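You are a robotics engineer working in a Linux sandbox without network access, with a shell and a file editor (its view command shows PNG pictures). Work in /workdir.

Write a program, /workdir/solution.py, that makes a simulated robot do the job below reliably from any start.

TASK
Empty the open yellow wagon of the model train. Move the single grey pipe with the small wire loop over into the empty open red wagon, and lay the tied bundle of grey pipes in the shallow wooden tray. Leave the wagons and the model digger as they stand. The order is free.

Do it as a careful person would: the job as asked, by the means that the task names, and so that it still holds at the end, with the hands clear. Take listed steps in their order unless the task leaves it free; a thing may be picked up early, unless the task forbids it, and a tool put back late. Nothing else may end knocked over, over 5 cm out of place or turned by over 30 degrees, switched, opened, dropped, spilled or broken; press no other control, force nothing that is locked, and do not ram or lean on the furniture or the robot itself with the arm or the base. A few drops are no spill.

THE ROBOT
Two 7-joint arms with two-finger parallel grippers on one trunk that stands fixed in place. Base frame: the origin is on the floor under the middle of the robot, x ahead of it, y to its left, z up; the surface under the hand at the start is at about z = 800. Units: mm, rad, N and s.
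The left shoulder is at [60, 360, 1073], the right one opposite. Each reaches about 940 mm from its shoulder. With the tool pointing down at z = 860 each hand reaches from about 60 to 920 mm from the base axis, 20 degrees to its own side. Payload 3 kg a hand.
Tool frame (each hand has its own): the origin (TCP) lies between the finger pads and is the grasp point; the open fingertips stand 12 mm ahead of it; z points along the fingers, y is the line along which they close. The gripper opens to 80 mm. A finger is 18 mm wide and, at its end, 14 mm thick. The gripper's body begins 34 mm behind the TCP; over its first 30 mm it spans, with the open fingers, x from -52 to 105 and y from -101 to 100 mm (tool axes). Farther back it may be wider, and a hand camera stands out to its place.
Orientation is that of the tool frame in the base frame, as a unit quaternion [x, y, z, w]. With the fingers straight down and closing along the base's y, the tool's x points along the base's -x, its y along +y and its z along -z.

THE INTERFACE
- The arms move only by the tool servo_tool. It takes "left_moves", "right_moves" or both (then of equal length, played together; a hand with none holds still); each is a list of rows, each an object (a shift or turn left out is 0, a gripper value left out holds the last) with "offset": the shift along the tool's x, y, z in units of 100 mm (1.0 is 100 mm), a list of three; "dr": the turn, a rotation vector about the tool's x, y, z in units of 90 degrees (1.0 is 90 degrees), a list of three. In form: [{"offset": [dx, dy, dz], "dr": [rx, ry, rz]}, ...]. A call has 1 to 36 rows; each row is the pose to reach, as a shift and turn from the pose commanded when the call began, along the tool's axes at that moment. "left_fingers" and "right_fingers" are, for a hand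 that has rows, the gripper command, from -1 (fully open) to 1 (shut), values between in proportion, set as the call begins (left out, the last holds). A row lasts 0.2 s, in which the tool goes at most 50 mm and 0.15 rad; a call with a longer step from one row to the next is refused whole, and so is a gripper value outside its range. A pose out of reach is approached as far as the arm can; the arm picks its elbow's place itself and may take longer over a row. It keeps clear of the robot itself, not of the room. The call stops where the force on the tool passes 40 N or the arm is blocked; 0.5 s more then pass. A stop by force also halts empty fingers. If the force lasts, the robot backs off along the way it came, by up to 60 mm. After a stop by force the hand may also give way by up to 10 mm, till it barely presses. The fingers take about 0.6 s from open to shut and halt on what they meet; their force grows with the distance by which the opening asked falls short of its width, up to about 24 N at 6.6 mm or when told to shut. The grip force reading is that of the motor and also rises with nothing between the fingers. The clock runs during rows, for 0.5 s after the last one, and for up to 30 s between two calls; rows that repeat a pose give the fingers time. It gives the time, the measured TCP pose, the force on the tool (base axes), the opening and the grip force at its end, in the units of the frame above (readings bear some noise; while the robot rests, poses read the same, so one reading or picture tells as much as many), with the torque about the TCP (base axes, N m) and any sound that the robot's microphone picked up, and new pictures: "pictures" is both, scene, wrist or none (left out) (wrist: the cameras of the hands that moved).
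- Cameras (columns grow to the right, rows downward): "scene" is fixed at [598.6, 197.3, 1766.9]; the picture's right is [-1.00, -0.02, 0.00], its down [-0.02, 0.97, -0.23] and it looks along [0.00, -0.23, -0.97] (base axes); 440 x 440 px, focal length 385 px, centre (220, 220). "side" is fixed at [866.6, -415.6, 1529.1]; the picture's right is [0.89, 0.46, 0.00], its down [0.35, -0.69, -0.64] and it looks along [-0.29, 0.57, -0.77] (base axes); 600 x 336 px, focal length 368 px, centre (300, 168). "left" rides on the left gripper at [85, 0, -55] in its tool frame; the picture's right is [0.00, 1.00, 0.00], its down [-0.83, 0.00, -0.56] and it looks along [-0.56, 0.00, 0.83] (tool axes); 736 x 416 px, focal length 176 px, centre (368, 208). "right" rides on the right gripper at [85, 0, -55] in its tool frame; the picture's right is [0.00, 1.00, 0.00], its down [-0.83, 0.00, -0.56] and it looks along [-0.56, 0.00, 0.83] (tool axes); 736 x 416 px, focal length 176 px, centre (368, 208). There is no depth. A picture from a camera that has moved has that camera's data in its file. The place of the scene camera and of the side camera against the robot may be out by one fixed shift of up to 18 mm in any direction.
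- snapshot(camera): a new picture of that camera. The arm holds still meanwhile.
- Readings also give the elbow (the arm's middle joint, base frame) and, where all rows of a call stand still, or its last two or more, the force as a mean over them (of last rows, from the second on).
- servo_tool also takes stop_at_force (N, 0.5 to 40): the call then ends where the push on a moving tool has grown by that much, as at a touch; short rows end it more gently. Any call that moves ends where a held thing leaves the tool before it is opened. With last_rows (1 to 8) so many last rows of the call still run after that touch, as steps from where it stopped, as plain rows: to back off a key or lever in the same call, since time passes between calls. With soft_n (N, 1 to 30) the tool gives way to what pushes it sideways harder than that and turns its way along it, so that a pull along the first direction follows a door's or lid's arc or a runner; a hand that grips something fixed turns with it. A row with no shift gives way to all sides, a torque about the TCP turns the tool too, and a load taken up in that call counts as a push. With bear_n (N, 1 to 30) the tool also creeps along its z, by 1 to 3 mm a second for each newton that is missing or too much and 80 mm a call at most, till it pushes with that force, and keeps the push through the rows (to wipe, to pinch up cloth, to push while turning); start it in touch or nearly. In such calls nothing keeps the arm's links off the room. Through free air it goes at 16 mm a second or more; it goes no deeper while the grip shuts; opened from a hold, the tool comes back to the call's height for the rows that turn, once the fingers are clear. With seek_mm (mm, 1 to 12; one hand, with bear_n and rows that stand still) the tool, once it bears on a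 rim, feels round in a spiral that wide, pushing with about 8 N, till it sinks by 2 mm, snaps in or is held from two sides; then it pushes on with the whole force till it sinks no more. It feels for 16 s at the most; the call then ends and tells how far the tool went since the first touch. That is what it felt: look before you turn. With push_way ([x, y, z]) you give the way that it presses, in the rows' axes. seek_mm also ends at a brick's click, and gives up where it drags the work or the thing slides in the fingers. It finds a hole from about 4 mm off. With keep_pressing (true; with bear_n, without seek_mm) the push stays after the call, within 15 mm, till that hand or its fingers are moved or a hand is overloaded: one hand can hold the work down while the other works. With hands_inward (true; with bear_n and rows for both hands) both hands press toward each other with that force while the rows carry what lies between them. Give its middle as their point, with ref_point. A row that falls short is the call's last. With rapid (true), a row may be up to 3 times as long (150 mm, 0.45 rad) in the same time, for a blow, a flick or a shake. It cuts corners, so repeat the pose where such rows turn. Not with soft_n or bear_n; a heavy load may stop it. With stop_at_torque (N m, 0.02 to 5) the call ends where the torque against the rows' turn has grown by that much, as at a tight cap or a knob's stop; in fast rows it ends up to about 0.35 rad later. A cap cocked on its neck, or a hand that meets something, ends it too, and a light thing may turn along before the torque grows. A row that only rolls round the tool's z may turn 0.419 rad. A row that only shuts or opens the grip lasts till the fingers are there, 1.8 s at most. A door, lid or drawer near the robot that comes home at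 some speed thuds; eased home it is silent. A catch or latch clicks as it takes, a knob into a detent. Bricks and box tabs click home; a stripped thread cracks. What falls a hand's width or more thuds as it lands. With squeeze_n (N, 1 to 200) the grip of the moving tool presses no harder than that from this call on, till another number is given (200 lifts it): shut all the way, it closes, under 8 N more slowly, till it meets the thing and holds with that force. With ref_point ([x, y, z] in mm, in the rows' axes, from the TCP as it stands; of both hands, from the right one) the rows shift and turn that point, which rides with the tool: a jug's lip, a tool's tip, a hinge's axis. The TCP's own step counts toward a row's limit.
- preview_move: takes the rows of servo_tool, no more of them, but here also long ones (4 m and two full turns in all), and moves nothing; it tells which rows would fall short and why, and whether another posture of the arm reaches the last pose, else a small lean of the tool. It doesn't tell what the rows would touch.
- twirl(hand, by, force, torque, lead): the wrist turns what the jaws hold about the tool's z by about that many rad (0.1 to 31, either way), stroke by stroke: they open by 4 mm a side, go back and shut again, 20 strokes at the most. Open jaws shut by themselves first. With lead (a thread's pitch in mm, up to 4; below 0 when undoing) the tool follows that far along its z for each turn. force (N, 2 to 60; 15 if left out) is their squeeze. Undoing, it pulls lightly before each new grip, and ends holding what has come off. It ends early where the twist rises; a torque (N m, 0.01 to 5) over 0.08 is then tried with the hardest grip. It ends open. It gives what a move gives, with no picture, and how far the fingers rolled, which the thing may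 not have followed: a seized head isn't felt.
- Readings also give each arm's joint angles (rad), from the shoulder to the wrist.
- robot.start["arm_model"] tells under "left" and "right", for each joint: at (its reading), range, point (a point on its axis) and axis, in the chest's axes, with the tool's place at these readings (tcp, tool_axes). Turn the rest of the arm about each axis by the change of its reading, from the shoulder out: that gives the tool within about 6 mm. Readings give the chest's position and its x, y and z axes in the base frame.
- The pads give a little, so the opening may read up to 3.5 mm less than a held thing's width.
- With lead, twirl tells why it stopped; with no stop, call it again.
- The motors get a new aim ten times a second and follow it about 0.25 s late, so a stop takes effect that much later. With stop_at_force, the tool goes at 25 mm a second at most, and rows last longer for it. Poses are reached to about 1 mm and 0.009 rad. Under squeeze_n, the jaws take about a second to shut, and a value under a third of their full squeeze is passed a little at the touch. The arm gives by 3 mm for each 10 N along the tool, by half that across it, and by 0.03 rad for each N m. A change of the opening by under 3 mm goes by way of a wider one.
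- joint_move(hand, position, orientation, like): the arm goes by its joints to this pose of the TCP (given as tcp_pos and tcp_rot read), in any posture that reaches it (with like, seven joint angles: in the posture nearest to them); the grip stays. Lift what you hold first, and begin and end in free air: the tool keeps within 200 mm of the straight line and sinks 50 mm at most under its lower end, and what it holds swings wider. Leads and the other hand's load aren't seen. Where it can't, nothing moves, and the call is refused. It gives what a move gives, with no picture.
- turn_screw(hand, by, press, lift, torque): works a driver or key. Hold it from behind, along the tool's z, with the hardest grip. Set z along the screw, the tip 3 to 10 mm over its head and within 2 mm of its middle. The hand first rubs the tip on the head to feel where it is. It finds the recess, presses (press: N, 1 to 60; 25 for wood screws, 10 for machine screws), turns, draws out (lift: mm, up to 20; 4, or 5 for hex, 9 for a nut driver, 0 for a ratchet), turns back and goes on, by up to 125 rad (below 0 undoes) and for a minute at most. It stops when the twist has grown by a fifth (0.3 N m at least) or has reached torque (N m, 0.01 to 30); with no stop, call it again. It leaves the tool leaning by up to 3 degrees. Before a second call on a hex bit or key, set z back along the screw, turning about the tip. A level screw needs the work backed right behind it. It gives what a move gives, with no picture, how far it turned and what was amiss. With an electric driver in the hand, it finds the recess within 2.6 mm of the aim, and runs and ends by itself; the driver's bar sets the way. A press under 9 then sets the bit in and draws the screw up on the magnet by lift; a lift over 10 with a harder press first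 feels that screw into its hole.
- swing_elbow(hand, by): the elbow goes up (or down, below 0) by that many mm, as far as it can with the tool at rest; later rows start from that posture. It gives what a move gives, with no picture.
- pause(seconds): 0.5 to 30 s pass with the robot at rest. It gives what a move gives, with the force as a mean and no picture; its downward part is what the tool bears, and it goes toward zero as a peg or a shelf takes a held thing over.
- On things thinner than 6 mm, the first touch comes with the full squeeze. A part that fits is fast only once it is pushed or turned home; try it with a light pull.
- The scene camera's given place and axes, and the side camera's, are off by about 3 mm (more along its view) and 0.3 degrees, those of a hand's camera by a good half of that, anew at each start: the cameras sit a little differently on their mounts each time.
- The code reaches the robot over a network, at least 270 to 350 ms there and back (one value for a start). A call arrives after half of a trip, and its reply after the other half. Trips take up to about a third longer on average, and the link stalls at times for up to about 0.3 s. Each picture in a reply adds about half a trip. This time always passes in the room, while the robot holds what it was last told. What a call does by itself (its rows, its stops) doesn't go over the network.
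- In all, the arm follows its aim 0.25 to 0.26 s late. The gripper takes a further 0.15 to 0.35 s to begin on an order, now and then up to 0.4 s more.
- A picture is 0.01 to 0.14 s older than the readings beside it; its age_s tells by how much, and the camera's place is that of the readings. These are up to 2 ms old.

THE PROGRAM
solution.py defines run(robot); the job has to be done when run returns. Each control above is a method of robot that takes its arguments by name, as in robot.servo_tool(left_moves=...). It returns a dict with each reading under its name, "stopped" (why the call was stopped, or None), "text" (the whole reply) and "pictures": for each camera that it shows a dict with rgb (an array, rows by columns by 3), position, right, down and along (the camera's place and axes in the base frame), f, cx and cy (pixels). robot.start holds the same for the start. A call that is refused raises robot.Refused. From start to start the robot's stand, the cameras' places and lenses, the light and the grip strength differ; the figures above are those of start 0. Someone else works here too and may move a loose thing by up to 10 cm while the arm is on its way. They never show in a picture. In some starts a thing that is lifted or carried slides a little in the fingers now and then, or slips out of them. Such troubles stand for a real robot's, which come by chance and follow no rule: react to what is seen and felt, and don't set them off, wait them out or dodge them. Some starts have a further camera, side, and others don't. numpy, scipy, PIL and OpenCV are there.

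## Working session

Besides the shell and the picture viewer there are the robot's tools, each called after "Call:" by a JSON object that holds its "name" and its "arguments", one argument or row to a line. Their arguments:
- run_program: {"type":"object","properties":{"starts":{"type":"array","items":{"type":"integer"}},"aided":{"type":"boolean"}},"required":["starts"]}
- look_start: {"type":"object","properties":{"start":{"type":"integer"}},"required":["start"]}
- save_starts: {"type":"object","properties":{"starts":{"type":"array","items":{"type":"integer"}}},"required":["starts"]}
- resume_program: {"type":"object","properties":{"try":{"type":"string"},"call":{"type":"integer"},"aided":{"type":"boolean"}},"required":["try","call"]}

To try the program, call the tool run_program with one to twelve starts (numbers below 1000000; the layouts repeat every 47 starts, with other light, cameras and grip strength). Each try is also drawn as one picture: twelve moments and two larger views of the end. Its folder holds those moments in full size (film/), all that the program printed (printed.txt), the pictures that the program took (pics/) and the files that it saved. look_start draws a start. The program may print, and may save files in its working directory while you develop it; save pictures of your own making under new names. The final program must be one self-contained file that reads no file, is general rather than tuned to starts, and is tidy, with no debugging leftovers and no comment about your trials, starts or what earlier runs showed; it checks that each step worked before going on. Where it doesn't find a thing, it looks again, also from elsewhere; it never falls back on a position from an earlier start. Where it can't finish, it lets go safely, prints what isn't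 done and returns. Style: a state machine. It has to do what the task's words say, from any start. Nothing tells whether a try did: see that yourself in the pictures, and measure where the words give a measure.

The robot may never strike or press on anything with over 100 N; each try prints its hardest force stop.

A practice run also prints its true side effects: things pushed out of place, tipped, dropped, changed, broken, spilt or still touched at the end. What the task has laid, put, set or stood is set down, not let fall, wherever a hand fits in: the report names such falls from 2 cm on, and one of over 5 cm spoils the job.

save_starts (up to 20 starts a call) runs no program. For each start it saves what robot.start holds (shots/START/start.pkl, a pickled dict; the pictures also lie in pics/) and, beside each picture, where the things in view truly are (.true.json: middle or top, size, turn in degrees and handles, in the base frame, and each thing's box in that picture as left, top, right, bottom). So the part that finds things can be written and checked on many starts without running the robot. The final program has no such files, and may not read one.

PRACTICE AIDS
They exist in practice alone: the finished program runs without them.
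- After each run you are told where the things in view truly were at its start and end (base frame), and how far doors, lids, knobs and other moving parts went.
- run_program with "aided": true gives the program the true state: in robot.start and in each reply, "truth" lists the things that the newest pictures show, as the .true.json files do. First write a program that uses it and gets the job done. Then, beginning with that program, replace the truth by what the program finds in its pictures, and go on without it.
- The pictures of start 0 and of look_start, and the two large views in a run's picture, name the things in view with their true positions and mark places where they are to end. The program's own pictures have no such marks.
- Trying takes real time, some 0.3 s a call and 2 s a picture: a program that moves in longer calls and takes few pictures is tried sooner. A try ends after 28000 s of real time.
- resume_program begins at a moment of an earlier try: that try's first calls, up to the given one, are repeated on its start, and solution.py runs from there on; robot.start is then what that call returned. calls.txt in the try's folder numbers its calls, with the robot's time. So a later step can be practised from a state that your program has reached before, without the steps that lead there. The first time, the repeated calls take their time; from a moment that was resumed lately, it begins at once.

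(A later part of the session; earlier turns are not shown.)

```bash
cd /workdir; cat dev/p1.py
```

```text
"""Empty the yellow wagon: the tied bundle goes into the tray, the looped pipe into the red wagon.

The left hand does the work and looks with its own camera. Wagons, tray, pipe and bundle are found
by fitting their shapes to the pictures; whatever else stands near the track is measured by stereo
and kept clear of. Lengths are in mm, angles in degrees, poses are 4 x 4 matrices in the base frame.
"""
import itertools
from collections import namedtuple

import cv2
import numpy as np
from numpy.linalg import inv, norm
from scipy.spatial import cKDTree
from scipy.spatial.transform import Rotation

TABLE = 800.0
RADIUS = 10.0
SOCKET = 11.5


# ---------------------------------------------------------------- geometry

def frame(origin=(0, 0, 0), yaw=0.0, pitch=0.0, roll=0.0):
    pose = np.eye(4)
    pose[:3, :3] = Rotation.from_euler("ZYX", [yaw, pitch, roll], degrees=True).as_matrix()
    pose[:3, 3] = origin
    return pose


def angles(pose):
    """Yaw, pitch and roll."""
    return Rotation.from_matrix(pose[:3, :3]).as_euler("ZYX", degrees=True)


def apply(pose, points):
    return np.asarray(points, float) @ pose[:3, :3].T + pose[:3, 3]


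def shifted(pose, by):
    return frame(by) @ pose


def between(start, end, step, turn=7.0):
    """Even steps from one pose to another, the last of them being the end."""
    twist = Rotation.from_matrix(start[:3, :3].T @ end[:3, :3]).as_rotvec()
    shift = end[:3, 3] - start[:3, 3]
    count = int(max(norm(shift) / step, np.degrees(norm(twist)) / turn)) + 1
    poses = []
    for part in np.arange(1, count + 1) / count:
        pose = shifted(start, shift * part)
        pose[:3, :3] = start[:3, :3] @ Rotation.from_rotvec(twist * part).as_matrix()
        poses.append(pose)
    return poses


def bearing(direction):
    return np.degrees(np.arctan2(direction[1], direction[0]))


def hand_down(point, heading, lean=0.0):
    """The tool pointing down, its camera on the side of the heading, leaning to that side."""
    return frame(point, heading, lean, 180)


def toward_camera(pose):
    """A long thing's pose with x turned to the end on which the left hand carries its camera easily."""
    return pose if (angles(pose)[0] - 45) % 360 < 180 else pose @ frame(yaw=180)


def level(pose):
    return frame(pose[:3, 3], angles(pose)[0])


def grid(xs, ys, zs):
    return np.array(list(itertools.product(xs, ys, zs)), float)


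def unit(vectors):
    return vectors / np.maximum(norm(vectors, axis=-1, keepdims=True), 1e-9)


def ramp(values, zero, one):
    return np.clip((values - zero) / (one - zero), 0, 1)


def tool_pose(reply, hand="left"):
    pose = frame(reply[hand + "_tcp_pos"])
    pose[:3, :3] = Rotation.from_quat(reply[hand + "_tcp_rot"]).as_matrix()
    return pose


# ---------------------------------------------------------------- pictures

class View:
    """A picture of the left hand's camera, as colour maps that can be read at points in space."""

    def __init__(self, reply, calibration=None):
        picture = reply["pictures"]["left"]
        self.tool, self.opening = tool_pose(reply), reply["left_opening"]
        self.place = np.array(picture["position"], float)
        self.axes = np.array([picture[name] for name in ("right", "down", "along")], float)
        self.focal = picture["f"]
        self.centre = np.array([picture["cx"], picture["cy"]]) - 0.5
        rgb = cv2.GaussianBlur(picture["rgb"].astype(np.float32), (0, 0), 0.7) + 4
        self.maps = {"rgb": rgb}
        self.calibration = cast, column = calibration or (self.colour_cast(), self.finger_column())
        pads = apply(self.tool, (7, 0, 4))
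        error = (self.pixels(pads)[0] - column) * ((pads - self.place) @ self.axes[2]) / self.focal
        self.place += self.axes[0] * error
        rgb /= cast
        red, green, blue = np.log(rgb).transpose(2, 0, 1)
        warm, ruddy = green - blue, red - green
        self.maps.update(
            blue=blue.copy(),
            grey=ramp(np.maximum(warm, ruddy), 0.2, -0.02),
            yellow=ramp(warm, 0.3, 1.0) * ramp(ruddy, 0.15, 0.3),
            red=ramp(ruddy - warm, 0.05, 0.3),
            wood=ramp(warm + ruddy, 0.35, 0.65) * ramp(warm, 1.0, 0.8) * ramp(warm - ruddy, -0.1, 0.05))
        hidden = self.hand_outline(rgb.shape[:2])
        for values in self.maps.values():
            values[hidden] = np.nan

    def colour_cast(self):
        """Read off the hand's white body along the picture's lower edge."""
        body = self.maps["rgb"][-45:-5, 150:-150].reshape(-1, 3)
        logs = np.log(body[body.max(1) <= np.median(body.max(1))])
        return np.exp(np.median(logs - logs.mean(1, keepdims=True), axis=0))

    def finger_column(self):
        """The column about which the two fingers mirror; it shows how the camera sits on its mount."""
        pad = grid([7], np.arange(-4, 20, 0.25) + self.opening / 2, range(-8, 16)).reshape(-1, 24, 3)
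        offsets = np.arange(-8, 8.1, 0.25)
        points = np.array([[pad * [1, side, 1] + [0, offset, 0] for side in (-1, 1)] for offset in offsets])
        edges = np.abs(np.diff(np.log(self.read("rgb", apply(self.tool, points)) + 6), axis=2)).mean(-1)
        edges = edges.reshape(len(offsets), 2, -1)
        edges = unit(edges - edges.mean(-1, keepdims=True))
        offset = offsets[(edges[:, 0] * edges[:, 1]).sum(-1).argmax()]
        return self.pixels(apply(self.tool, (7, offset, 4)))[0]

    def hand_outline(self, shape):
        pad = grid((-8, 7), (1, 14), (12, -5))
        shank = np.r_[grid((-8, 7), (8, 14), (0,)), grid((-10, 11), (13, 27), (-34,))]
        parts = [(part + [0, self.opening / 2, 0]) * [1, side, 1] for part in (pad, shank) for side in (-1, 1)]
        mask = np.zeros(shape, np.uint8)
        for part in parts:
            hull = cv2.convexHull(self.pixels(apply(self.tool, part)).round().astype(np.int32))
            cv2.fillConvexPoly(mask, hull, 1)
        mask[int(self.pixels(apply(self.tool, (16, 0, -34)))[1]):] = 1
        return cv2.dilate(mask, np.ones((3, 3), np.uint8)) > 0

    def pixels(self, points):
        seen = (points - self.place) @ self.axes.T
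        return seen[..., :2] * (self.focal / np.maximum(seen[..., 2:], 1.0)) + self.centre

    def read(self, name, points):
        """A map's values at points (n, ..., 3); NaN where the camera does not see."""
        pixels = self.pixels(points).astype(np.float32).reshape(len(points), -1, 2)
        values = cv2.remap(self.maps[name], pixels, None, cv2.INTER_LINEAR, borderValue=(np.nan,) * 3)
        return values.reshape(points.shape[:-1] + values.shape[2:])

    def read_on(self, name, poses, points):
        """The same for points (n or 1, ..., 3) that are given in the axes of n poses."""
        placed = points.reshape(len(points), -1, 3) @ poses[:, :3, :3].transpose(0, 2, 1) + poses[:, None, :3, 3]
        return self.read(name, placed.reshape((len(poses),) + points.shape[1:]))

    def eye(self, poses):
        """The camera's place in the axes of each pose."""
        return np.einsum("nji,nj->ni", poses[:, :3, :3], self.place - poses[:, :3, 3])


# ---------------------------------------------------------------- shapes

class Box:
    """An open box of one colour. Its origin is the middle of its bed; x runs along it."""

    def __init__(self, name, colour, size, wall, bed, rim, foot, seen):
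        self.name, self.colour, self.size = name, colour, np.array(size, float)
        self.inside = self.size / 2 - wall
        self.bed, self.rim, self.foot, self.seen = bed, rim, foot, seen
        run = np.linspace(-0.9, 0.9, 14)
        sides = [(run, 0 * run + s) for s in (-1, 1)] + [(0 * run + s, run) for s in (-1, 1)]
        self.outline = np.concatenate([np.c_[x, y] for x, y in sides]) * self.size / 2
        self.outward = np.repeat([[0, -1], [0, 1], [-1, 0], [1, 0]], len(run), axis=0)
        (length, width), (x, y) = self.size / 2, self.inside
        self.walls = np.r_[grid(np.arange(-length, length, 4), (-width, -y, y, width), (rim, rim - 8)),
                           grid((-length, -x, x, length), np.arange(-width, width, 4), (rim, rim - 8))]

    def score(self, view, poses):
        """How sharply the colour ends along the box's outline."""
        facing = ((view.eye(poses)[:, None, :2] - self.outline) * self.outward).sum(2) > 0
        gaps = np.array([[-1.0], [1.0]]) * [1.5, 4.0, 8.0]
        points = np.empty((len(poses), len(self.outline), 2, 3, 3))
        points[..., :2] = self.outline[:, None, None] + self.outward[:, None, None] * gaps[..., None]
        points[..., 2] = np.where(facing, self.foot, self.rim)[..., None, None]
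        values = view.read_on(self.colour, poses, points)
        return np.nan_to_num(values[:, :, 0] - values[:, :, 1]).mean((1, 2))


class Load:
    """Parallel grey pipes with white wire or string round them.

    The origin is the middle of the top pipe's axis; x runs to the end with the sockets.
    """

    colour = "grey"

    def __init__(self, name, size, centres, ties, tie_radius, tie_weight, rest, opening, seen):
        self.name, self.size, self.centres = name, np.array(size, float), np.array(centres, float)
        self.tie_weight, self.rest, self.opening, self.seen = tie_weight, rest, opening, seen
        self.round = len(centres) == 1
        stations = np.linspace(-95, 72, 40 // (1 + len(centres)))
        self.stations = stations[np.abs(stations[:, None] - ties).min(1) > 6]
        turns = np.radians(np.arange(0, 360, 30))
        circle = np.c_[0 * turns, np.sin(turns), np.cos(turns)]
        self.radial = np.tile(circle, (2, 1))
        self.facing = np.repeat([[-1.0, 0, 0], [1.0, 0, 0]], len(circle), axis=0)
        self.rims = size[0] / 2 * self.facing + self.radial * np.repeat([[RADIUS], [SOCKET]], len(circle), axis=0)
        self.skins = np.array([(grid(np.linspace(-0.5, 0.5, 29) * size[0], [y], [z])[:, None] + RADIUS * circle)
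                               for y, z in centres]).reshape(len(centres), -1, 3)
        normals = np.r_[circle, circle[:1]][:, 1:]
        hull = self.centres[(normals @ self.centres.T).argmax(1)] + tie_radius * normals
        run = np.r_[0, np.cumsum(norm(np.diff(hull, axis=0), axis=1))]
        even = np.linspace(0, run[-1], 30, endpoint=False)
        self.ring = np.c_[np.interp(even, run, hull[:, 0]), np.interp(even, run, hull[:, 1])]
        self.ring_normals = (np.roll(self.ring, -1, 0) - np.roll(self.ring, 1, 0))[:, ::-1] * [-1, 1]
        self.ties = np.zeros((1, len(self.ring), len(ties), 3, 3))
        self.ties[..., 0] = np.array(ties)[:, None] + [0, -6, 6]
        self.ties[..., 1:] = self.ring[:, None, None]

    def score(self, view, poses):
        eye = view.eye(poses)
        facing = ((eye[:, None, 1:] - self.ring) * self.ring_normals).sum(-1) > 0
        blue = view.read_on("blue", poses, self.ties)
        white = np.nan_to_num(np.clip(blue[..., 0] - blue[..., 1:].max(-1), 0, 1)).mean(-1)
        return (0.75 * edge_evidence(view, poses, *self.sides(eye)) + 0.25 * edge_evidence(view, poses, *self.ends(eye))
                + self.tie_weight * (white * facing).sum(1) / np.maximum(facing.sum(1), 1))

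    def sides(self, eye):
        """The lines along which each pipe turns away from the eye: points, outward, outline, visible."""
        to_eye = eye[:, None, 1:] - self.centres
        sine = np.minimum(RADIUS / norm(to_eye, axis=-1, keepdims=True), 1)[:, :, None]
        toward = unit(to_eye)[:, :, None]
        normal = sine * toward + np.sqrt(1 - sine ** 2) * toward[..., ::-1] * [[-1, 1], [1, -1]]
        limb = (self.centres[:, None] + RADIUS * normal).reshape(len(eye), -1, 2)
        ray, others = unit(limb - eye[:, None, 1:])[:, :, None], self.centres - limb[:, :, None]
        crossed = np.abs(others[..., 0] * ray[..., 1] - others[..., 1] * ray[..., 0]) < RADIUS - 0.5
        covered = (crossed & ((others * ray).sum(-1) < 0)).any(-1)
        points = np.zeros(limb.shape[:2] + (len(self.stations), 3))
        outward = np.zeros_like(points)
        points[..., 0], points[..., 1:] = self.stations, limb[:, :, None]
        outward[..., 1:] = normal.reshape(len(eye), -1, 1, 2)
        flags = [np.repeat(flag, len(self.stations), axis=1) for flag in (~crossed.any(-1), ~covered)]
        return [points.reshape(len(eye), -1, 3), outward.reshape(len(eye), -1, 3)] + flags

    def ends(self, eye):
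        """The same for the arcs that close the outline at both ends."""
        sight = eye[:, None] - self.rims
        outline = ((sight * self.radial).sum(-1) > 0) != ((sight * self.facing).sum(-1) > 0)
        outward = unit(np.cross(np.cross(self.radial, self.facing), sight))
        outward *= np.sign((outward * (self.radial + self.facing)).sum(-1, keepdims=True))
        return np.broadcast_to(self.rims, sight.shape), outward, outline, outline


def edge_evidence(view, poses, points, outward, outline, visible):
    """How well a grey thing's edges show: a step in colour, with grey inside and less grey outside."""
    pixel = norm(points - view.eye(poses)[:, None], axis=-1, keepdims=True) / view.focal
    rgb = view.read_on("rgb", poses, points[:, :, None] + (outward * pixel)[:, :, None] * [[-1], [1]])
    step = np.nan_to_num(norm(rgb[:, :, 0] - rgb[:, :, 1], axis=-1) / (rgb.mean((2, 3)) + 15))
    gaps = np.array([[-1.5], [-4.0], [-7.5], [1.5], [4.0], [7.5]])
    grey = view.read_on("grey", poses, points[:, :, None] + outward[:, :, None] * gaps)
    contrast = np.nan_to_num(grey[..., :3] - grey[..., 3:]).mean(-1)
    evidence = 0.4 * np.log1p(3 * step) * np.nan_to_num(grey[..., 1]) * visible + contrast * outline
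    return evidence.sum(1) / np.maximum(visible.sum(1), 1)


YELLOW = Box("yellow wagon", "yellow", (250, 94), wall=4, bed=52, rim=11, foot=-13, seen=0.32)
RED = Box("red wagon", "red", (250, 94), wall=4, bed=52, rim=11, foot=-13, seen=0.4)
TRAY = Box("wooden tray", "wood", (250, 124), wall=6, bed=3, rim=17, foot=-3, seen=0.45)
BOXES = (YELLOW, RED, TRAY)
PIPE = Load("looped pipe", (200, 20), [(0, 0)], ties=[88], tie_radius=12, tie_weight=0.3,
            rest=frame((0, 0, 10.5), pitch=-0.6), opening=30, seen=0.5)
BUNDLE = Load("tied bundle", (208, 43), [(0, 0), (-11.5, -18.5), (11.5, -18.5)], ties=[-66.5, 37], tie_radius=11,
              tie_weight=0.6, rest=frame((0, 0, 30), pitch=-1.2), opening=36, seen=0.7)


# ---------------------------------------------------------------- finding things

def refine(model, views, pose, spread, rounds=16, count=120):
    """Shift and turn a shape (spread: along, then about its x, y, z) till it fits best: score, pose."""
    random = np.random.default_rng(0)
    mean, cover = np.zeros(6), np.eye(6)
    for _ in range(rounds):
        steps = random.multivariate_normal(mean, cover, count)
        steps[0] = mean
        moves = np.tile(np.eye(4), (count, 1, 1))
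        moves[:, :3, 3] = (steps * spread)[:, :3]
        moves[:, :3, :3] = Rotation.from_rotvec((steps * spread)[:, 3:], degrees=True).as_matrix()
        poses = pose @ moves
        scores = np.mean([model.score(view, poses) for view in views], axis=0)
        best = np.argsort(-scores)[:count // 7]
        cover = 0.5 * cover + 0.5 * (steps[best] - mean).T @ (steps[best] - mean) / len(best)
        mean = steps[best].mean(0)
    return scores[best[0]], poses[best[0]]


def likely_places(model, views, height, centre, reach, cell=4.0):
    """Where on a level plane a patch of a shape's colour and size stands out on both sides, the clearest first."""
    run = np.arange(-reach - 140, reach + 141, cell)
    plane = np.dstack([*np.meshgrid(centre[0] + run, centre[1] + run), np.full((len(run),) * 2, height)])
    colour = np.ma.masked_invalid([view.read(model.colour, plane) for view in views]).mean(0)
    colour = colour.filled(0.5 if model.colour == "grey" else 0).astype(np.float32)
    offsets = np.dstack(np.meshgrid(*[np.arange(-140, 141, cell)] * 2))
    yaws, answers = np.arange(-90, 90, 5), []
    for yaw in yaws:
        local = offsets @ frame(yaw=yaw)[:2, :2]
        beyond = (np.abs(local) - model.size / 2).max(-1)
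        around = (beyond > 2) & (beyond < 14)
        parts = (beyond < 0) & (beyond > -24), around & (local[..., 1] > 0), around & (local[..., 1] < 0)
        inner, left, right = [cv2.filter2D(colour, -1, part / part.sum()) for part in parts]
        answers.append(inner - np.maximum(left, right))
    answer = np.where(norm(plane[..., :2] - centre[:2], axis=-1) <= reach, np.max(answers, axis=0), -1)
    for _ in range(30):
        best = np.unravel_index(answer.argmax(), answer.shape)
        place = frame(plane[best], yaws[np.argmax([a[best] for a in answers])])
        answer[norm(apply(inv(place), plane)[..., :2] / (70, 25), axis=-1) < 1] = -1
        yield place


def find_box(box, views, centre, reach, count):
    """Fits of a box round a point, the best first."""
    places = likely_places(box, views, TABLE + box.bed + box.rim / 2, centre, reach)
    fits = [refine(box, views, shifted(place, (0, 0, -box.rim / 2)), (6, 6, 0, 0, 0, 2.5))
            for place in itertools.islice(places, count)]
    return sorted(fits, key=lambda fit: -fit[0])


def find_load(model, views, centre, reach, count, possible):
    """Fits of the pipe or the bundle round a point, on the table, on a wagon or between the two; the best first."""
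    def ranked(fits):
        return sorted((fit for fit in fits if possible(fit[1])), key=lambda fit: -fit[0])

    rough, roll = [], 0 if model.round else 8
    rise = (model.rest[2, 3] - RADIUS) / 2
    for ground in TABLE + np.array([3, 30, 55]):
        places = likely_places(model, views, ground + RADIUS + rise, centre, reach)
        for pose in itertools.islice(filter(possible, (shifted(place, (0, 0, rise)) for place in places)), count):
            rough += [refine(model, views, pose @ frame(yaw=flip), (8, 7, 8, roll, 3, 3), rounds=9)
                      for flip in (0, 180)]
    return ranked(refine(model, views, pose, (6, 3, 5, roll, 2.5, 1.5)) for _, pose in ranked(rough)[:3 * count])


def loop_lying(views, pose):
    """If the pipe's loop lies on its side, the sense (1 or -1) in which the pipe has rolled about its x; else 0."""
    rolls = np.arange(-108, 109, 6)
    trials = itertools.product(rolls, range(84, 93, 2), (-1, 0, 1))
    poses = np.array([pose @ frame((along, aside, 0), roll=roll) for roll, along, aside in trials])
    tip, feet = np.array([0, 0, 28.5]), np.array([[0, -11.0, 5], [0, 11.0, 5]])
    wires = tip + (feet - tip)[:, None] * np.linspace(0.05, 0.55, 9)[:, None]
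    white = []
    for view in views:
        sight = wires - view.eye(poses)[:, None, None]
        across = unit(np.cross((feet - tip)[:, None], sight)) * norm(sight, axis=-1, keepdims=True) / view.focal
        blue = view.read_on("blue", poses, wires[:, :, None] + across[:, :, :, None] * [[0], [-2], [2]])
        white.append(np.nan_to_num(ramp(blue[..., 0] - blue[..., 1:].max(-1), 0, 0.15)))
    shown = np.mean(white, axis=(0, 2, 3)).reshape(len(rolls), -1).max(1)
    standing, lying = shown * (np.abs(rolls) <= 42), shown * (np.abs(rolls) >= 60)
    return np.sign(rolls[lying.argmax()]) if lying.max() > 0.85 * standing.max() + 0.04 else 0


def sag(view, pose, along):
    """By how much the held pipe's far end hangs: the gleam on its top runs smoothly up to that end."""
    drops = np.arange(16, -5, -0.25)
    poses = np.array([pose @ frame((along, 0, 0), pitch=-drop) for drop in drops])
    top = np.array([[(-88 - along, y, np.sqrt(RADIUS ** 2 - y ** 2)) for y in np.linspace(-5, 5, 5)]])
    shade = np.log(view.read_on("rgb", poses, top))
    smooth = np.abs(shade[6:] + shade[:-6] - 2 * shade[3:-3]).mean((1, 2)) < 0.3
    return 0.0 if smooth.all() else max(drops[3 + smooth.argmin()], 0.0)


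def standing_things(views):
    """Points on whatever stands above the wagons' rims, from a row of pictures matched with their neighbours."""
    depths = 1 / np.linspace(1 / 170, 1 / 560, 90)
    rows, columns = np.mgrid[120:350, 168:568]
    clouds = []
    for before, middle, after in zip(views, views[1:], views[2:]):
        rays = np.dstack([(np.dstack([columns, rows]) - middle.centre) / middle.focal, np.ones(rows.shape)])
        rays = rays @ middle.axes
        own = np.log(middle.maps["rgb"][rows, columns])
        costs = np.empty((2, len(depths)) + rows.shape, np.float32)
        for (side, other), (k, depth) in itertools.product(enumerate((before, after)), enumerate(depths)):
            unlike = np.abs(np.log(other.read("rgb", middle.place + rays * depth)) - own).mean(2)
            costs[side, k] = cv2.blur(np.fmin(unlike, 0.4), (5, 5))
        cost = costs.mean(0)
        best = cost.argmin(0)
        rival = np.where(np.abs(np.arange(len(depths))[:, None, None] - best) > 5, cost, 1).min(0)
        sure = (np.ptp(costs.argmin(1), axis=0) <= 4) & (cost.min(0) < 0.9 * rival - 0.006)
        sure &= (best > 0) & (best < len(depths) - 1)
        cloud = (middle.place + rays * depths[best][..., None])[sure]
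        clouds.append(cloud[cloud[:, 2] > TABLE + 68])
    points = np.concatenate(clouds)
    points = points[sum(cKDTree(cloud).query(points)[0] < 5 for cloud in clouds) >= 2]
    points = points[cKDTree(points).query_ball_point(points, 8, return_length=True) >= 20]
    points = np.unique((points / 4).round(), axis=0) * 4
    return points[cKDTree(points).query_ball_point(points, 16, return_length=True) >= 24]
```

```bash
cd /workdir; sed -n 1,330p dev/p2.py
```

```text
# ---------------------------------------------------------------- planning

# The hand as boxes (low corner, high corner) in the tool frame, mirrored in y.
FINGER = np.array([[(-9, 0, -5), (9, 14, 12)], [(-10, 5, -20), (11, 21, -5)], [(-10, 10, -34), (11, 27, -20)]], float)
BODY = np.array([[(-32, -101, -103), (32, 101, -34)], [(-52, -16, -85), (-32, 16, -42)],
                 [(32, -65, -95), (105, 65, -34)], [(-52, -90, -400), (52, 90, -103)]], float)
CORNERS = np.concatenate([grid(*part.T) for part in BODY])
SHOULDER, REACH = np.array([60.0, 360.0, 1073.0]), 790.0
TOO_TIGHT = 0.7
TOO_AWKWARD = 6.0
HOVER = 45.0
HEADROOM = 22.0

# along: where on the load; hold: the tool in the load's axes; way: the tool's poses from hovering to gripping;
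# spot: where the load is to lie, in the axes of its goal; cost: how awkward and tight all this is.
Grasp = namedtuple("Grasp", "along hold way spot cost")


class Trouble(Exception):
    """A step cannot be made or did not go as planned."""


def gap(parts, points):
    """The least distance from some points to parts of the hand; below 0 inside."""
    points = np.c_[points[:, 0], np.abs(points[:, 1]), points[:, 2]]
    beyond = np.maximum(parts[:, None, 0] - points, points - parts[:, None, 1])
    return (norm(np.maximum(beyond, 0), axis=-1) + np.minimum(beyond.max(-1), 0)).min(initial=99)


def tightness(tool, opening, obstacles):
    """0 where the hand keeps its distance from all obstacles (points, for fingers, for body), 1 where it touches."""
    fingers, worst = FINGER + [0, opening / 2, 0], 0.0
    for points, finger_gap, body_gap in obstacles:
        near = apply(inv(tool), points[norm(points[:, :2] - tool[:2, 3], axis=1) < 200])
        worst = max(worst, 1 - gap(fingers, near) / finger_gap, 1 - gap(BODY, near) / body_gap)
    return worst


def tip_depth(lean):
    """How far under the TCP the lowest edge of the fingertips is."""
    return 12 * np.cos(np.radians(lean)) + 9 * np.sin(np.radians(lean))


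class Scene:
    """What is known of the table: the poses of boxes and loads, and points on everything else."""

    def __init__(self):
        self.poses, self.cloud = {}, np.empty((0, 3))
        self.height_error = {}

    def away(self):
        """The level direction across the track, away from the robot."""
        red, yellow = self.poses[RED][:3, 3], self.poses[YELLOW][:3, 3]
        across = unit(np.cross((0, 0, 1), yellow - red))
        return across * np.sign(across @ red)

    def past_track(self, points):
        return (points - self.poses[RED][:3, 3]) @ self.away()

    def set_cloud(self, points):
        """Keep what is not cargo. Only near sides are seen, so what hangs in the air goes on behind and above."""
        points = points[self.past_track(points) > -60]
        for wagon in (YELLOW, RED):
            local = apply(inv(self.poses[wagon]), points)
            points = points[(np.abs(local[:, :2]) > wagon.size / 2 + 18).any(1) | (local[:, 2] > 60)]
        hanging, away = points[points[:, 2] > TABLE + 140], self.away()
        points = np.concatenate([points] + [hanging + away * far + (0, 0, up)
                                            for far in range(0, 90, 14) for up in range(-14, 90, 14)])
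        self.cloud = points[np.unique((points / 8).round(), axis=0, return_index=True)[1]]

    def allows(self, tool):
        """The hand stays within its reach and does not go behind the train."""
        return norm(apply(tool, (0, 0, -200)) - SHOULDER) < REACH and self.past_track(tool[:3, 3]) < 50

    def could_lie(self, load, pose):
        """A load is not under a wagon's bed or behind the train, and the single pipe is not one of the bundle's."""
        skin = apply(pose, load.skins.reshape(-1, 3))
        for wagon in (YELLOW, RED):
            local = apply(inv(self.poses[wagon]), skin)
            if ((np.abs(local[:, :2]) < wagon.inside - 6).all(1) & (local[:, 2] < -12)).any():
                return False
        if load is PIPE and (np.abs(apply(inv(self.poses[BUNDLE]), pose[:3, 3])[:2]) < (110, 28)).all():
            return False
        return self.past_track(pose[:3, 3]) < 50 and skin[:, 2].min() > TABLE - 15

    def walls(self):
        return np.concatenate([apply(self.poses[box], box.walls) for box in BOXES])

    def skin(self, load):
        return apply(self.poses[load], load.skins.reshape(-1, 3))

    def lies_in(self, load, box, pose):
        """Whether a load at this pose lies on the box's bed and not on a rim."""
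        local = inv(self.poses[box]) @ pose
        spare = (box.inside - np.abs(apply(local, load.skins.reshape(-1, 3))[:, :2])).min()
        _, pitch, roll = angles(local) - angles(load.rest)
        flat = (np.abs([pitch, roll]) < ((4, 25) if spare > 5 else (2, 9))).all()
        return spare > -5 and flat and abs(local[2, 3] - load.rest[2, 3]) < 9

    def lies_low(self, load):
        """Whether all of a load is lower than the wagons' rims."""
        return self.skin(load)[:, 2].max() < TABLE + YELLOW.bed + YELLOW.rim

    def set_load(self, load, pose):
        """Note a measured load. In a box its height is known, which also tells the camera's error in height."""
        self.poses[load] = shifted(pose, (0, 0, -self.height_error.get(load, 0)))
        for box in BOXES:
            if self.lies_in(load, box, self.poses[load]):
                self.poses[load] = frame((*pose[:2, 3], TABLE + box.bed), angles(pose)[0]) @ load.rest
                self.height_error.setdefault(load, pose[2, 3] - self.poses[load][2, 3])

    def free_air(self):
        """Obstacles for moves that are to touch nothing."""
        low = [self.walls()] + [self.skin(load) for load in (PIPE, BUNDLE) if load in self.poses]
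        return [(self.cloud, 28, 28), (np.concatenate(low), 20, 20)]

    def round_about(self, load):
        """Obstacles for a hand that works on a load."""
        others = [(self.skin(other), 1.5, 8) for other in (PIPE, BUNDLE) if other in self.poses and other is not load]
        return [(self.cloud, 14, 14), (self.walls(), 6, 12)] + others

    def close_by(self, load, pose):
        """The same, with all that lies under the load's top pipe at this pose."""
        lowest = apply(pose, load.skins.reshape(-1, 3))[:, 2].min()
        ground = apply(level(pose), grid(np.arange(-110, 190, 8), np.arange(-104, 105, 8), [lowest - pose[2, 3]]))
        under = apply(pose, load.skins[1:].reshape(-1, 3))
        return self.round_about(load) + [(ground, 1.5, 8), (under, 1.5, 8)]


def plan_looks(scene, pose):
    """Two poses of the open hand from which to see a place, or none if it is out of reach. If there is no room
    above it, one gives way toward its end and the other toward its side."""
    pose, obstacles, looks = level(toward_camera(pose)), scene.free_air(), []
    far = 38 * np.sign(pose[:3, 1] @ scene.away() or 1)
    shifts = grid(np.arange(0, 211, 15), np.arange(-180, 181, 15), [0])
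    for aside, weights in ((far, (1, 2, 0)), (-far, (2, 1, 0))):
        for shift in shifts[norm(shifts * weights, axis=1).argsort()]:
            tool = pose @ hand_down(shift + (0, aside, 135), 0)
            apart = all(norm(tool[:3, 3] - other[:3, 3]) > 60 for other in looks)
            if apart and scene.allows(tool) and tightness(tool, 80, obstacles) == 0:
                looks.append(tool)
                break
        else:
            return []
    return looks


def plan_route(scene, start, end, opening):
    """Waypoints for the empty hand: straight if there is room, else round by the side or from above."""
    shifts = [(0, 0, 60), (-100, 0, 0), (-200, 0, 40), start[:3, 0] * 90 + (0, 0, 50), end[:3, 0] * 90 + (0, 0, 50)]
    routes = [[end]] + [[shifted(pose, by) for pose in corners] + [end]
                        for by in shifts for corners in ([start], [end], [start, end])]
    obstacles = scene.free_air()
    limit = max(0.5, tightness(start, opening, obstacles), tightness(end, opening, obstacles)) + 0.15
    least, best = np.inf, None
    for route in routes:
        poses = [pose for leg in zip([start] + route, route) for pose in between(*leg, 15)]
        if len(poses) < least and all(scene.allows(pose) for pose in route):
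            tight = np.array([tightness(pose, opening, obstacles) for pose in poses])
            if tight.max() < limit and len(poses) + 60 * tight @ tight < least:
                least, best = len(poses) + 60 * tight @ tight, route
    if best is None:
        raise Trouble("there is no clear way for the hand")
    return best


def plan_grasp(scene, load, goal, avoid):
    """The plainest grip on the top pipe that leaves the hand room both where the load lies and at its goal.

    A pipe that lies too near a wall for a finger is first pushed off it, with the fingertips just over the rim.
    """
    pose, bed = toward_camera(scene.poses[load]), toward_camera(scene.poses[goal])
    here = scene.close_by(load, pose)
    rest = frame((0, 0, load.rest[2, 3]))
    there = scene.close_by(load, bed @ rest)
    spots = [frame((along, aside, 0)) @ rest for along in (0, 6, 11) for aside in (0, -8, 8)]

    def holds():
        for along, lean, roll, depth in itertools.product((0, 20, -20, 40, -40, 60, 70, 78, 84), (0, 7, 14),
                                                          (0, -6, 6, -12, 12, -18, 18), (6, 7.5)):
            awkward = abs(along) / (40 if load.round else 15) + 2 * (along > 80)
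            awkward += lean / 40 + abs(roll) / 2 + 2 * (depth - 6)
            awkward += 2 * sum(abs(along - other) < 15 for other in avoid)
            yield awkward, along, lean, depth, frame(roll=roll) @ hand_down((along, 0, depth), 0, lean)

    def laying(hold, spot):
        tight = max(tightness(shifted(bed @ spot @ hold, (0, 0, rise)), load.opening, there) for rise in (0, 30))
        return tight, norm(spot[:2, 3]) / 40

    def taking(hold, rise, push):
        grip = pose @ frame((0, push, 0)) @ hold
        way = [pose @ frame((0, 0, height)) @ hold for height in (HOVER, rise + 8)]
        if push:
            play = np.sign(push) * (load.opening / 2 - RADIUS - 1)
            way += [pose @ frame((0, aside, rise)) @ hold for aside in (0, push + play)]
        checked = [(shifted(tool, (0, 0, 4.5)), load.opening) for tool in way] + [(grip, load.opening), (grip, 0)]
        return max(tightness(tool, opening, here) for tool, opening in checked), abs(push) / 20, way + [grip]

    def cost(option):
        return np.inf if option[0] > TOO_TIGHT else 20 * option[0] ** 2 + option[1]

    least, best = np.inf, None
    for awkward, along, lean, depth, hold in sorted(holds(), key=lambda option: option[0]):
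        if awkward >= least:
            break
        lay = min((laying(hold, spot) + (spot,) for spot in spots), key=cost)
        if awkward + cost(lay) >= least:
            continue
        rise = YELLOW.rim + 1.6 + tip_depth(lean) - RADIUS - depth
        take = min((taking(hold, rise, push) for push in (range(-28, 29, 4) if load.round else [0])), key=cost)
        if awkward + cost(lay) + cost(take) < least:
            least = awkward + cost(lay) + cost(take)
            best = Grasp(along, hold, take[2], lay[2], least)
    return best


def plan_pull(scene, load):
    """For a load on the table beside the train: the pose in which the shut fingertips hook as far behind
    its top pipe as there is room, and the stroke that draws it away. None if that cannot be done."""
    pose = frame((*scene.poses[load][:2, 3], TABLE + load.rest[2, 3]), angles(scene.poses[load])[0])
    out = pose[:3, 1] * -np.sign(pose[:3, 1] @ scene.away())
    stroke = 45 * out
    beside = -180 < scene.past_track(pose[:3, 3]) < -50 and out @ scene.away() < -0.7 and scene.lies_low(load)
    in_tray = np.abs(apply(inv(scene.poses[TRAY]), scene.skin(load) + stroke)[:, :2]) < TRAY.size / 2 + 5
    if not beside or in_tray.all(1).any():
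        return None
    obstacles, shifts = scene.round_about(load), [stroke, *grid([0], [0], range(0, 40, 8))]
    for behind, lean, along in itertools.product(range(12, -9, -4), (15, 22), (0, -30, 30)):
        edge = apply(pose, (along, 0, 3)) - behind * out
        hook = hand_down(edge, bearing(out), lean) @ frame((-9, 0, -12))
        if all(tightness(shifted(hook, by), 0, obstacles) < 0.5 for by in shifts):
            return hook, stroke
    return None


def plan_carry(scene, load, start, spot, grasp):
    """The load's poses from where it is to above its spot, each with the height of what lies under it.

    It stays low, so that it cannot fall far, and comes in from the camera's side. A load that is held
    off its middle rides with its far end raised.
    """
    tilt = frame(pitch=4 * grasp.along / 70)
    ahead = np.clip(apply(inv(spot), start[:3, 3])[0], 0, 150)
    walls, routes = scene.walls(), []
    for aside in (0, -30, 30, -90, 90):
        corners = [start, level(start) @ tilt, spot @ frame((ahead, aside, 0)) @ tilt, spot]
        poses = [start] + [pose for leg in zip(corners, corners[1:]) for pose in between(*leg, 22)]
        below = [(np.abs(apply(inv(level(pose)), walls)[:, :2]) < load.size / 2 + 25).all(1) for pose in poses]
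        grounds = [walls[near, 2].max(initial=TABLE + TRAY.bed + TRAY.rim) for near in below]
        route = [(pose, max(grounds[max(k - 1, 0):k + 2])) for k, pose in enumerate(poses)]
        tools = [carrying_pose(load, pose, ground, grasp.hold) for pose, ground in route]
        tight = sum(tightness(tool, 20, [(scene.cloud, 14, 14)]) ** 2 for tool in tools)
        routes.append((abs(aside) / 30 + 20 * tight, route))
    return min(routes, key=lambda option: option[0])[1]


def carrying_pose(load, pose, ground, hold):
    """The tool's pose that keeps the load and the hand just clear over the ground."""
    lowest = np.r_[apply(pose, load.skins.reshape(-1, 3)), apply(pose @ hold, CORNERS)][:, 2].min()
    return shifted(pose @ hold, (0, 0, ground + HEADROOM - lowest))


# ---------------------------------------------------------------- the arm

ELBOW_UP = [0.25, -0.35, 0.25, 2.35, 0.1, 1.1, 0.4]


class Arm:
    def __init__(self, robot):
        self.robot, self.reply, self.calibration = robot, robot.start, None

    @property
    def pose(self):
        return tool_pose(self.reply)

    @property
    def opening(self):
        return self.reply["left_opening"]

    @property
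    def holding(self):
        return 14 < self.opening < 26 and self.reply["left_finger_force"] > 3

    @property
    def twisted(self):
        """Over many moves the first and the third joint can wind up against each other."""
        joints = self.reply["left_joint angles"]
        return abs(joints[0] - joints[2]) > 1

    def move(self, way, step=40.0, opening=None, wait=1, hand="left", **options):
        """Go through some poses; False if the move was cut short."""
        poses = [pose for leg in zip([tool_pose(self.reply, hand)] + way, way) for pose in between(*leg, step)]
        poses = np.array(poses + poses[-1:] * wait)
        if opening is not None:
            options[hand + "_fingers"] = 1 - opening / 40
        for first in range(0, len(poses), 36):
            options[hand + "_moves"] = [
                {"offset": (move[:3, 3] / 100).tolist(),
                 "dr": (Rotation.from_matrix(move[:3, :3]).as_rotvec(degrees=True) / 90).tolist()}
                for move in inv(tool_pose(self.reply, hand)) @ poses[first:first + 36]]
            self.reply = self.robot.servo_tool(**options)
            if self.reply["stopped"]:
                return False
        return True

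    def go(self, way, hand="left", **options):
        """The same, for moves that have to arrive."""
        done = self.move(way, hand=hand, **options)
        if not done or norm(tool_pose(self.reply, hand)[:3, 3] - way[-1][:3, 3]) > 12:
            raise Trouble(f"the {hand} hand did not get where it was sent")

    def ease(self, pose):
        """Go to a pose exactly, feeling the way; False at a touch."""
        for part in (0, 0.4, 0.4):
            if not self.move([shifted(pose, part * (self.pose - pose)[:3, 3])], step=10, stop_at_force=3):
                return False
            if (np.abs(apply(inv(pose), self.pose[:3, 3])) < (3, 0.5, 0.7)).all():
                break
        return True

    def rub(self, stroke, step):
        """Make a level stroke, bearing lightly on what lies under the fingertips."""
        down = -self.pose[2, :3]
        self.move([shifted(self.pose, stroke)], step=step, bear_n=2.5, push_way=down.tolist())

    def untwist(self):
        """Take a plain posture with the elbow up, keeping the tool's pose."""
        self.reply = self.robot.joint_move(hand="left", position=self.reply["left_tcp_pos"],
```

```bash
cd /workdir; sed -n 331,640p dev/p2.py; cat dev/wrap.py
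```

```text
                                           orientation=self.reply["left_tcp_rot"], like=ELBOW_UP)

    def look(self):
        self.move([self.pose], wait=0, pictures="wrist")
        view = View(self.reply, self.calibration)
        self.calibration = view.calibration
        return view


# ---------------------------------------------------------------- the job

HIGH = TABLE + 300
STATIONS = [(450, 150), (450, -50), (520, 350), (400, -200), (350, 300)]
MOST_TROUBLES = 10
MOST_GRASPS = 14
MOST_PULLS = 7
MOST_ROLLINGS = 5


def station(number):
    """A pose in free air from which the hand's camera overlooks the table."""
    return hand_down((*STATIONS[number % len(STATIONS)], HIGH), 180)


class Job:
    """The state machine: each state is a method that returns the next one, or None at the end."""

    def __init__(self, robot):
        self.robot, self.arm, self.scene = robot, Arm(robot), Scene()
        self.goals = {BUNDLE: TRAY, PIPE: RED}
        self.open = list(self.goals)
        self.grasps = dict.fromkeys(self.goals, 0)
        self.troubles = self.surveys = self.pulls = self.rollings = 0
        self.load = self.goal = self.grasp = self.pull = self.hold = self.doubted = None
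        self.guesses, self.avoid, self.route = [], [], []
        self.searches = self.looks = self.roll = 0

    def run(self):
        state = self.park
        while state:
            try:
                state = state()
            except (Trouble, self.robot.Refused) as trouble:
                print(f"Trouble: {trouble}.")
                self.troubles += 1
                state = self.recover if self.troubles <= MOST_TROUBLES + 2 else None
        for load in self.open:
            print(f"Not done: the {load.name} is not known to lie in the {self.goals[load].name}.")

    def give_up(self, reason):
        """Leave the present load as it is and go on with the other."""
        print(f"Not done: the {self.load.name}; {reason}.")
        self.open.remove(self.load)
        del self.goals[self.load]
        return self.choose

    def travel(self, end, opening=80):
        self.arm.go(plan_route(self.scene, self.arm.pose, end, max(opening, self.arm.opening)), opening=opening)

    def look_from_station(self, number):
        if len(self.scene.cloud):
            self.travel(station(number))
        else:
            raised = shifted(self.arm.pose, (0, 0, max(HIGH - self.arm.pose[2, 3], 0)))
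            self.arm.go([raised, station(number)], opening=80)
        return self.arm.look()

    def mend_posture(self):
        if self.arm.twisted:
            self.travel(station(0))
            self.arm.untwist()

    def inspect(self, pose):
        """Two close views of a place; the boxes there are measured anew."""
        self.mend_posture()
        views = []
        for tool in sorted(plan_looks(self.scene, pose), key=lambda tool: norm(tool[:3, 3] - self.arm.pose[:3, 3])):
            self.travel(tool)
            views.append(self.arm.look())
        for box in BOXES:
            if views and norm(self.scene.poses[box][:2, 3] - pose[:2, 3]) < 200:
                self.track(box, views)
        return views

    def track(self, box, views):
        """Fit a box again round its last place; True if it has moved. A single view has to show that clearly."""
        known = self.scene.poses[box]
        near = refine(box, views, known, (3, 2, 0, 0, 0, 0.7))
        far = find_box(box, views, known[:3, 3], 130, 2)[0]
        score, pose = far if far[0] > near[0] + 0.06 else near
        needed = 0.25 if len(views) > 1 else max(box.score(views[0], known[None])[0], 0.06) + 0.12
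        if score > needed:
            self.scene.poses[box] = pose
        return norm(self.scene.poses[box][:2, 3] - known[:2, 3]) > 10

    def fits(self, views, centre, reach, count):
        """The possible fits of the present load, the best first."""
        return find_load(self.load, views, centre, reach, count, lambda pose: self.scene.could_lie(self.load, pose))

    def park(self):
        """Take the right hand out of the way."""
        aside = tool_pose(self.arm.reply, "right")[1, 3]
        self.arm.go([hand_down((400, y, HIGH), 180) for y in (aside, -480)], hand="right")
        return self.survey

    def survey(self):
        """Find the wagons and the tray, from as many stations as it takes."""
        views = []
        for number in range(len(STATIONS)):
            views.append(self.look_from_station(number + self.surveys))
            for box in BOXES:
                score, pose = find_box(box, views[-1:], views[-1].tool[:3, 3] + (100, -50, 0), 480, 4)[0]
                if box not in self.scene.poses and score > box.seen:
                    self.scene.poses[box] = pose
            if all(box in self.scene.poses for box in BOXES):
                return self.scan
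        print("Not found:", ", ".join(box.name for box in BOXES if box not in self.scene.poses))
        return None

    def scan(self):
        """Pass along the train and measure what stands round it and hangs over it."""
        self.mend_posture()
        red, yellow = self.scene.poses[RED][:3, 3], self.scene.poses[YELLOW][:3, 3]
        back = -self.scene.away()
        views = []
        for point in np.linspace(red, yellow, 7) + back * (190 + 15 * (self.surveys % 2)) + (0, 0, 208):
            self.travel(hand_down(point, bearing(back), 25))
            views.append(self.arm.look())
        self.surveys += 1
        self.scene.set_cloud(standing_things(views))
        return self.choose

    def choose(self):
        """Take up the first load that is not known to be in place."""
        if not self.open:
            return self.withdraw
        self.load, self.goal = self.open[0], self.goals[self.open[0]]
        if not self.grasps[self.load]:
            self.inspect(self.scene.poses[self.goal])
        self.guesses = [self.scene.poses.get(self.load, self.scene.poses[YELLOW])]
        self.searches = self.looks = 0
        return self.locate

    def locate(self):
        """Measure the load from close by and decide what it needs."""
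        if not self.guesses:
            return self.search
        load, scene, guess = self.load, self.scene, self.guesses.pop(0)
        views = self.inspect(guess)
        fits = views and self.fits(views, guess[:3, 3], 140, 2)
        if not fits or fits[0][0] < load.seen:
            return self.locate
        scene.set_load(load, fits[0][1])
        self.looks += 1
        off = inv(toward_camera(guess)) @ toward_camera(scene.poses[load])
        if self.looks < 3 and (norm(off[:2, 3]) > 45 or abs(angles(off)[0]) > 20):
            self.guesses.insert(0, scene.poses[load])
            return self.locate
        if not scene.lies_in(load, self.goal, scene.poses[load]):
            if scene.lies_low(load) and PIPE in self.open and PIPE not in scene.poses:
                self.open.reverse()  # empty the wagon first: beside it the hand passes just over its rim
                return self.choose
            return self.approach
        self.roll = loop_lying(views, fits[0][1]) if load.round else 0
        if self.roll:
            return self.stand_loop_up if self.rollings < MOST_ROLLINGS else self.give_up("its loop lies on its side")
        self.open.remove(load)
        return self.choose

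    def search(self):
        """Look for the load from afar and note the likeliest places."""
        if self.searches >= len(STATIONS):
            return self.give_up("it was not found")
        views = [self.look_from_station(self.searches + k) for k in (0, 1)]
        self.searches += 1
        centre = np.mean([self.scene.poses[box][:3, 3] for box in BOXES], axis=0)
        for _, pose in self.fits(views, centre, 420, 4):
            if len(self.guesses) < 2 and all(norm(pose[:2, 3] - other[:2, 3]) > 80 for other in self.guesses):
                self.guesses.append(pose)
        return self.locate

    def approach(self):
        """Hover over the load and see that it still lies as measured."""
        if self.grasps[self.load] >= MOST_GRASPS:
            return self.give_up("too many attempts failed")
        self.grasps[self.load] += 1
        self.open += [load for load in self.goals if load not in self.open]
        self.grasp = plan_grasp(self.scene, self.load, self.goal, self.avoid)
        if (self.grasp is None or self.grasp.cost > TOO_AWKWARD) and self.pulls < MOST_PULLS:
            self.pull = plan_pull(self.scene, self.load)
            if self.pull:
                return self.pull_clear
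        if self.grasp is None:
            return self.scan if self.surveys < 3 else self.give_up("the hand has no room to grip it")
        self.travel(self.grasp.way[0], self.load.opening)
        known, doubted = self.scene.poses[self.load], self.doubted
        measured_twice = doubted is not None and norm(known[:3, 3] - doubted[:3, 3]) < 4
        self.doubted = None if measured_twice or self.unmoved() else known
        return self.grip if self.doubted is None else self.choose

    def unmoved(self):
        known = self.scene.poses[self.load]
        score, pose = refine(self.load, [self.arm.look()], known, (6, 4, 0, 0, 0, 1.5))
        return score > 0.7 * self.load.seen and (np.abs(apply(inv(known), pose[:3, 3])[:2]) < (20, 3)).all()

    def pull_clear(self):
        """Draw the load away from the train's side, to make room for the fingers."""
        self.pulls += 1
        hook, stroke = self.pull
        self.travel(shifted(hook, (0, 0, HOVER)), 0)
        if self.arm.ease(shifted(hook, (0, 0, 16))):
            if self.arm.move([hook], step=1.5, stop_at_force=2):
                self.arm.move([shifted(hook, stroke)], step=4, stop_at_force=20)
            else:
                self.arm.rub(stroke, step=2)
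        self.arm.go([self.arm.pose @ frame((0, 0, -HOVER))], step=12)
        return self.choose

    def grip(self):
        """Sink round the pipe, feeling for anything in the way, and shut the fingers."""
        arrived = all(self.arm.ease(pose) for pose in self.grasp.way[1:])
        if arrived or norm(self.arm.pose[:3, 3] - self.grasp.way[-1][:3, 3]) < 3:
            self.arm.move([self.arm.pose], opening=0, wait=4)
        if not self.arm.holding or self.arm.opening > 2 * RADIUS + 1.2:
            self.avoid.append(self.grasp.along)
            raise Trouble(f"the fingers did not get round the {self.load.name} alone")
        self.avoid, self.hold = [], self.grasp.hold
        self.plan_way()
        return self.carry

    def plan_way(self):
        spot = toward_camera(self.scene.poses[self.goal]) @ self.grasp.spot
        self.route = plan_carry(self.scene, self.load, self.arm.pose @ inv(self.hold), spot, self.grasp)

    def carry(self):
        """Carry the load a short leg, then check that it is still held and how it hangs."""
        tools = [carrying_pose(self.load, pose, ground, self.hold) for pose, ground in self.route[:3]]
        lifting = tools[0][2, 3] - self.arm.pose[2, 3] > 20
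        tools = tools[:1] if lifting else tools
        del self.route[:len(tools)]
        done = self.arm.move(tools, step=8 if lifting else 25)
        view = self.arm.look()
        self.scene.poses[self.load] = held = self.arm.pose @ inv(self.grasp.hold)
        if not self.arm.holding:
            raise Trouble(f"the {self.load.name} slipped out of the fingers")
        if not done:
            raise Trouble(f"the hand was stopped while it carried the {self.load.name}")
        if self.load.round:
            pivot = frame((self.grasp.along, 0, 0))
            self.hold = pivot @ frame(pitch=sag(view, held, self.grasp.along)) @ inv(pivot) @ self.grasp.hold
        if not self.route and self.track(self.goal, [view]):
            self.plan_way()
        return self.carry if self.route else self.lower

    def lower(self):
        """Set the load down by touch."""
        down = toward_camera(self.scene.poses[self.goal]) @ self.grasp.spot @ self.grasp.hold
        if self.arm.move([shifted(down, (0, 0, 14))], step=10, stop_at_force=2.5):
            self.arm.move([shifted(down, (0, 0, -14))], step=2.5, stop_at_force=2.5)
        self.scene.poses[self.load] = self.arm.pose @ inv(self.grasp.hold)
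        self.let_go()
        return self.choose

    def let_go(self):
        """Open the fingers and draw back. A slanted hand rises first, or its lower finger would open into the bed."""
        slant = abs(self.arm.pose[2, 1])
        self.arm.move([shifted(self.arm.pose, (0, 0, 15 * slant))], opening=PIPE.opening, wait=4)
        self.arm.move([self.arm.pose @ frame((0, 0, -55))], step=12)

    def stand_loop_up(self):
        """Roll the pipe a little under the shut fingertips; they bear on its leading side, or it would slide."""
        self.rollings += 1
        scene, pose = self.scene, toward_camera(self.scene.poses[PIPE])
        side = np.sign(self.roll * pose[:3, 1] @ scene.poses[PIPE][:3, 1])
        touch = pose @ frame(roll=-10 * side) @ hand_down((86, -3 * side, RADIUS + tip_depth(21)), 0, 21)
        stroke = pose[:3, 1] * 15 * side
        end, above = shifted(touch, stroke), frame((0, 0, -20))
        tools, obstacles = (touch, touch @ above, end, end @ above), scene.close_by(PIPE, pose)
        cramped = any(tightness(tool, 0, obstacles) > TOO_TIGHT for tool in tools) or not scene.allows(touch @ above)
        if cramped or not scene.lies_in(PIPE, RED, shifted(pose, stroke * 1.5)):
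            return self.approach
        self.travel(touch @ above, 0)
        self.arm.ease(shifted(touch, (0, 0, 5)))
        if not self.arm.move([shifted(touch, (0, 0, -5))], step=1.5, stop_at_force=1.5):
            self.arm.rub(stroke, step=1)
        self.arm.go([self.arm.pose @ above], step=10)
        return self.choose

    def recover(self):
        """Put down whatever is held, free the hand, and begin again with a fresh look."""
        if self.arm.holding:
            self.arm.move([shifted(self.arm.pose, (0, 0, TABLE - self.arm.pose[2, 3]))], step=5, stop_at_force=2.5)
            self.let_go()
        elif self.arm.pose[2, 3] < TABLE + 120:
            self.arm.move([self.arm.pose @ frame((0, 0, -35))], step=12)
        if self.troubles >= MOST_TROUBLES:
            return self.withdraw
        return self.choose if self.surveys else self.park

    def withdraw(self):
        """End with the hand clear of everything."""
        if self.surveys:
            self.travel(station(0))


def run(robot):
    Job(robot).run()


# ================================================================ DEV WRAPPER
import builtins, pickle, time as _time, traceback
_out = open('out.txt', 'w')
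def log(*a): builtins.print(*a, file=_out, flush=True)
def print(*a): builtins.print(*a); log('PRINT', *a)
np.set_printoptions(precision=1, suppress=True, linewidth=200)
def _show(T): return np.r_[T[:3, 3], angles(T)]
LOG, STATE, K = [], ['-'], {}
class Spy:
    def __init__(s, robot): s.r = robot; s.start = robot.start; s.Refused = robot.Refused; s.n = 0
    def note(s, r, what):
        s.n += 1
        log(f"  {s.n} {what} t{r['time']} {_show(tool_pose(r))} o{r['left_opening']} g{r['left_finger_force']} F{r['left_ft_force']}", f"tw{r['left_joint angles'][0] - r['left_joint angles'][2]:.1f}", (r['stopped'] or '')[:110])
        for t in r.get('truth') or []:
            if 'size' in t and 'centre' in t:
                n = t['name']
                if n in K and (norm(np.array(K[n]['centre']) - t['centre']) > 1.5 or abs(K[n]['tilt'] - t['tilt']) > 1) or (n not in K and ('pipe' in n or n.endswith('wagon'))):
                    log('      TRUTH', n, t['centre'], t['yaw'], t['tilt'])
                K[n] = t
        return r
    def joint_move(s, **k):
        r = s.note(s.r.joint_move(**k), 'JOINT'); log('    joints', r['left_joint angles'], r['text'][:200].replace(chr(10), ' | ')); return r
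    def servo_tool(s, **k):
        r = s.note(s.r.servo_tool(**k), 'look' if 'pictures' in k else 'move' + ('G' if 'stop_at_force' in k else ''))
        if 'pictures' in k: r['tag'] = STATE[0]; r['n'] = s.n; LOG.append(r)
        return r
def _traced(name):
    f = getattr(Job, name)
    def g(self, *a):
        STATE[0] = name; log(name.upper(), self.load.name if self.load else ''); t = _time.process_time()
        r = f(self, *a)
        if name in ('survey', 'choose', 'locate', 'lower'): log('   KNOWN', *[f'{k.name[:3]}{_show(v)[[0,1,3] if k in BOXES else slice(6)]}' for k, v in self.scene.poses.items()])
        if name == 'approach' and self.grasp: log('   GRASP', _show(self.grasp.hold), 'spot', self.grasp.spot[:2, 3], 'way cost %.1f' % self.grasp.cost, *[w[:3, 3] for w in self.grasp.way])
        if name == 'scan': log('   CLOUD', len(self.scene.cloud)); np.save('cloud.npy', self.scene.cloud)
        return r
    setattr(Job, name, g)
for _n in 'park survey scan choose locate search approach pull_clear grip carry lower stand_loop_up recover withdraw'.split(): _traced(_n)
def _logged(name, fmt):
    f = globals()[name]
    def g(*a, **k):
        r = f(*a, **k); log('   ', name, fmt(r, a)); return r
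    globals()[name] = g
_logged('find_load', lambda r, a: f'{_show(r[0][1]) if r else None} ' + ' '.join(f'{s:.2f}' for s, p in r))
_logged('find_box', lambda r, a: f'{a[0].colour} {_show(r[0][1])[[0, 1, 3]]} ' + ' '.join(f'{s:.2f}' for s, p in r))
_logged('plan_pull', lambda r, a: r and (_show(r[0]), r[1]))
_logged('sag', lambda r, a: r)
_logged('loop_lying', lambda r, a: f'loop_roll {r}')
def run(robot):
    try:
        job = Job(Spy(robot))
        if 'prelude' in globals(): prelude(job)
        job.run()
    except Exception:
        log(traceback.format_exc()); raise
    finally:
        import cv2 as _c
        for r in LOG:
            for p in r['pictures'].values(): p['png'] = _c.imencode('.png', p.pop('rgb'))[1]
        pickle.dump(LOG, open('log.pkl', 'wb'))
```

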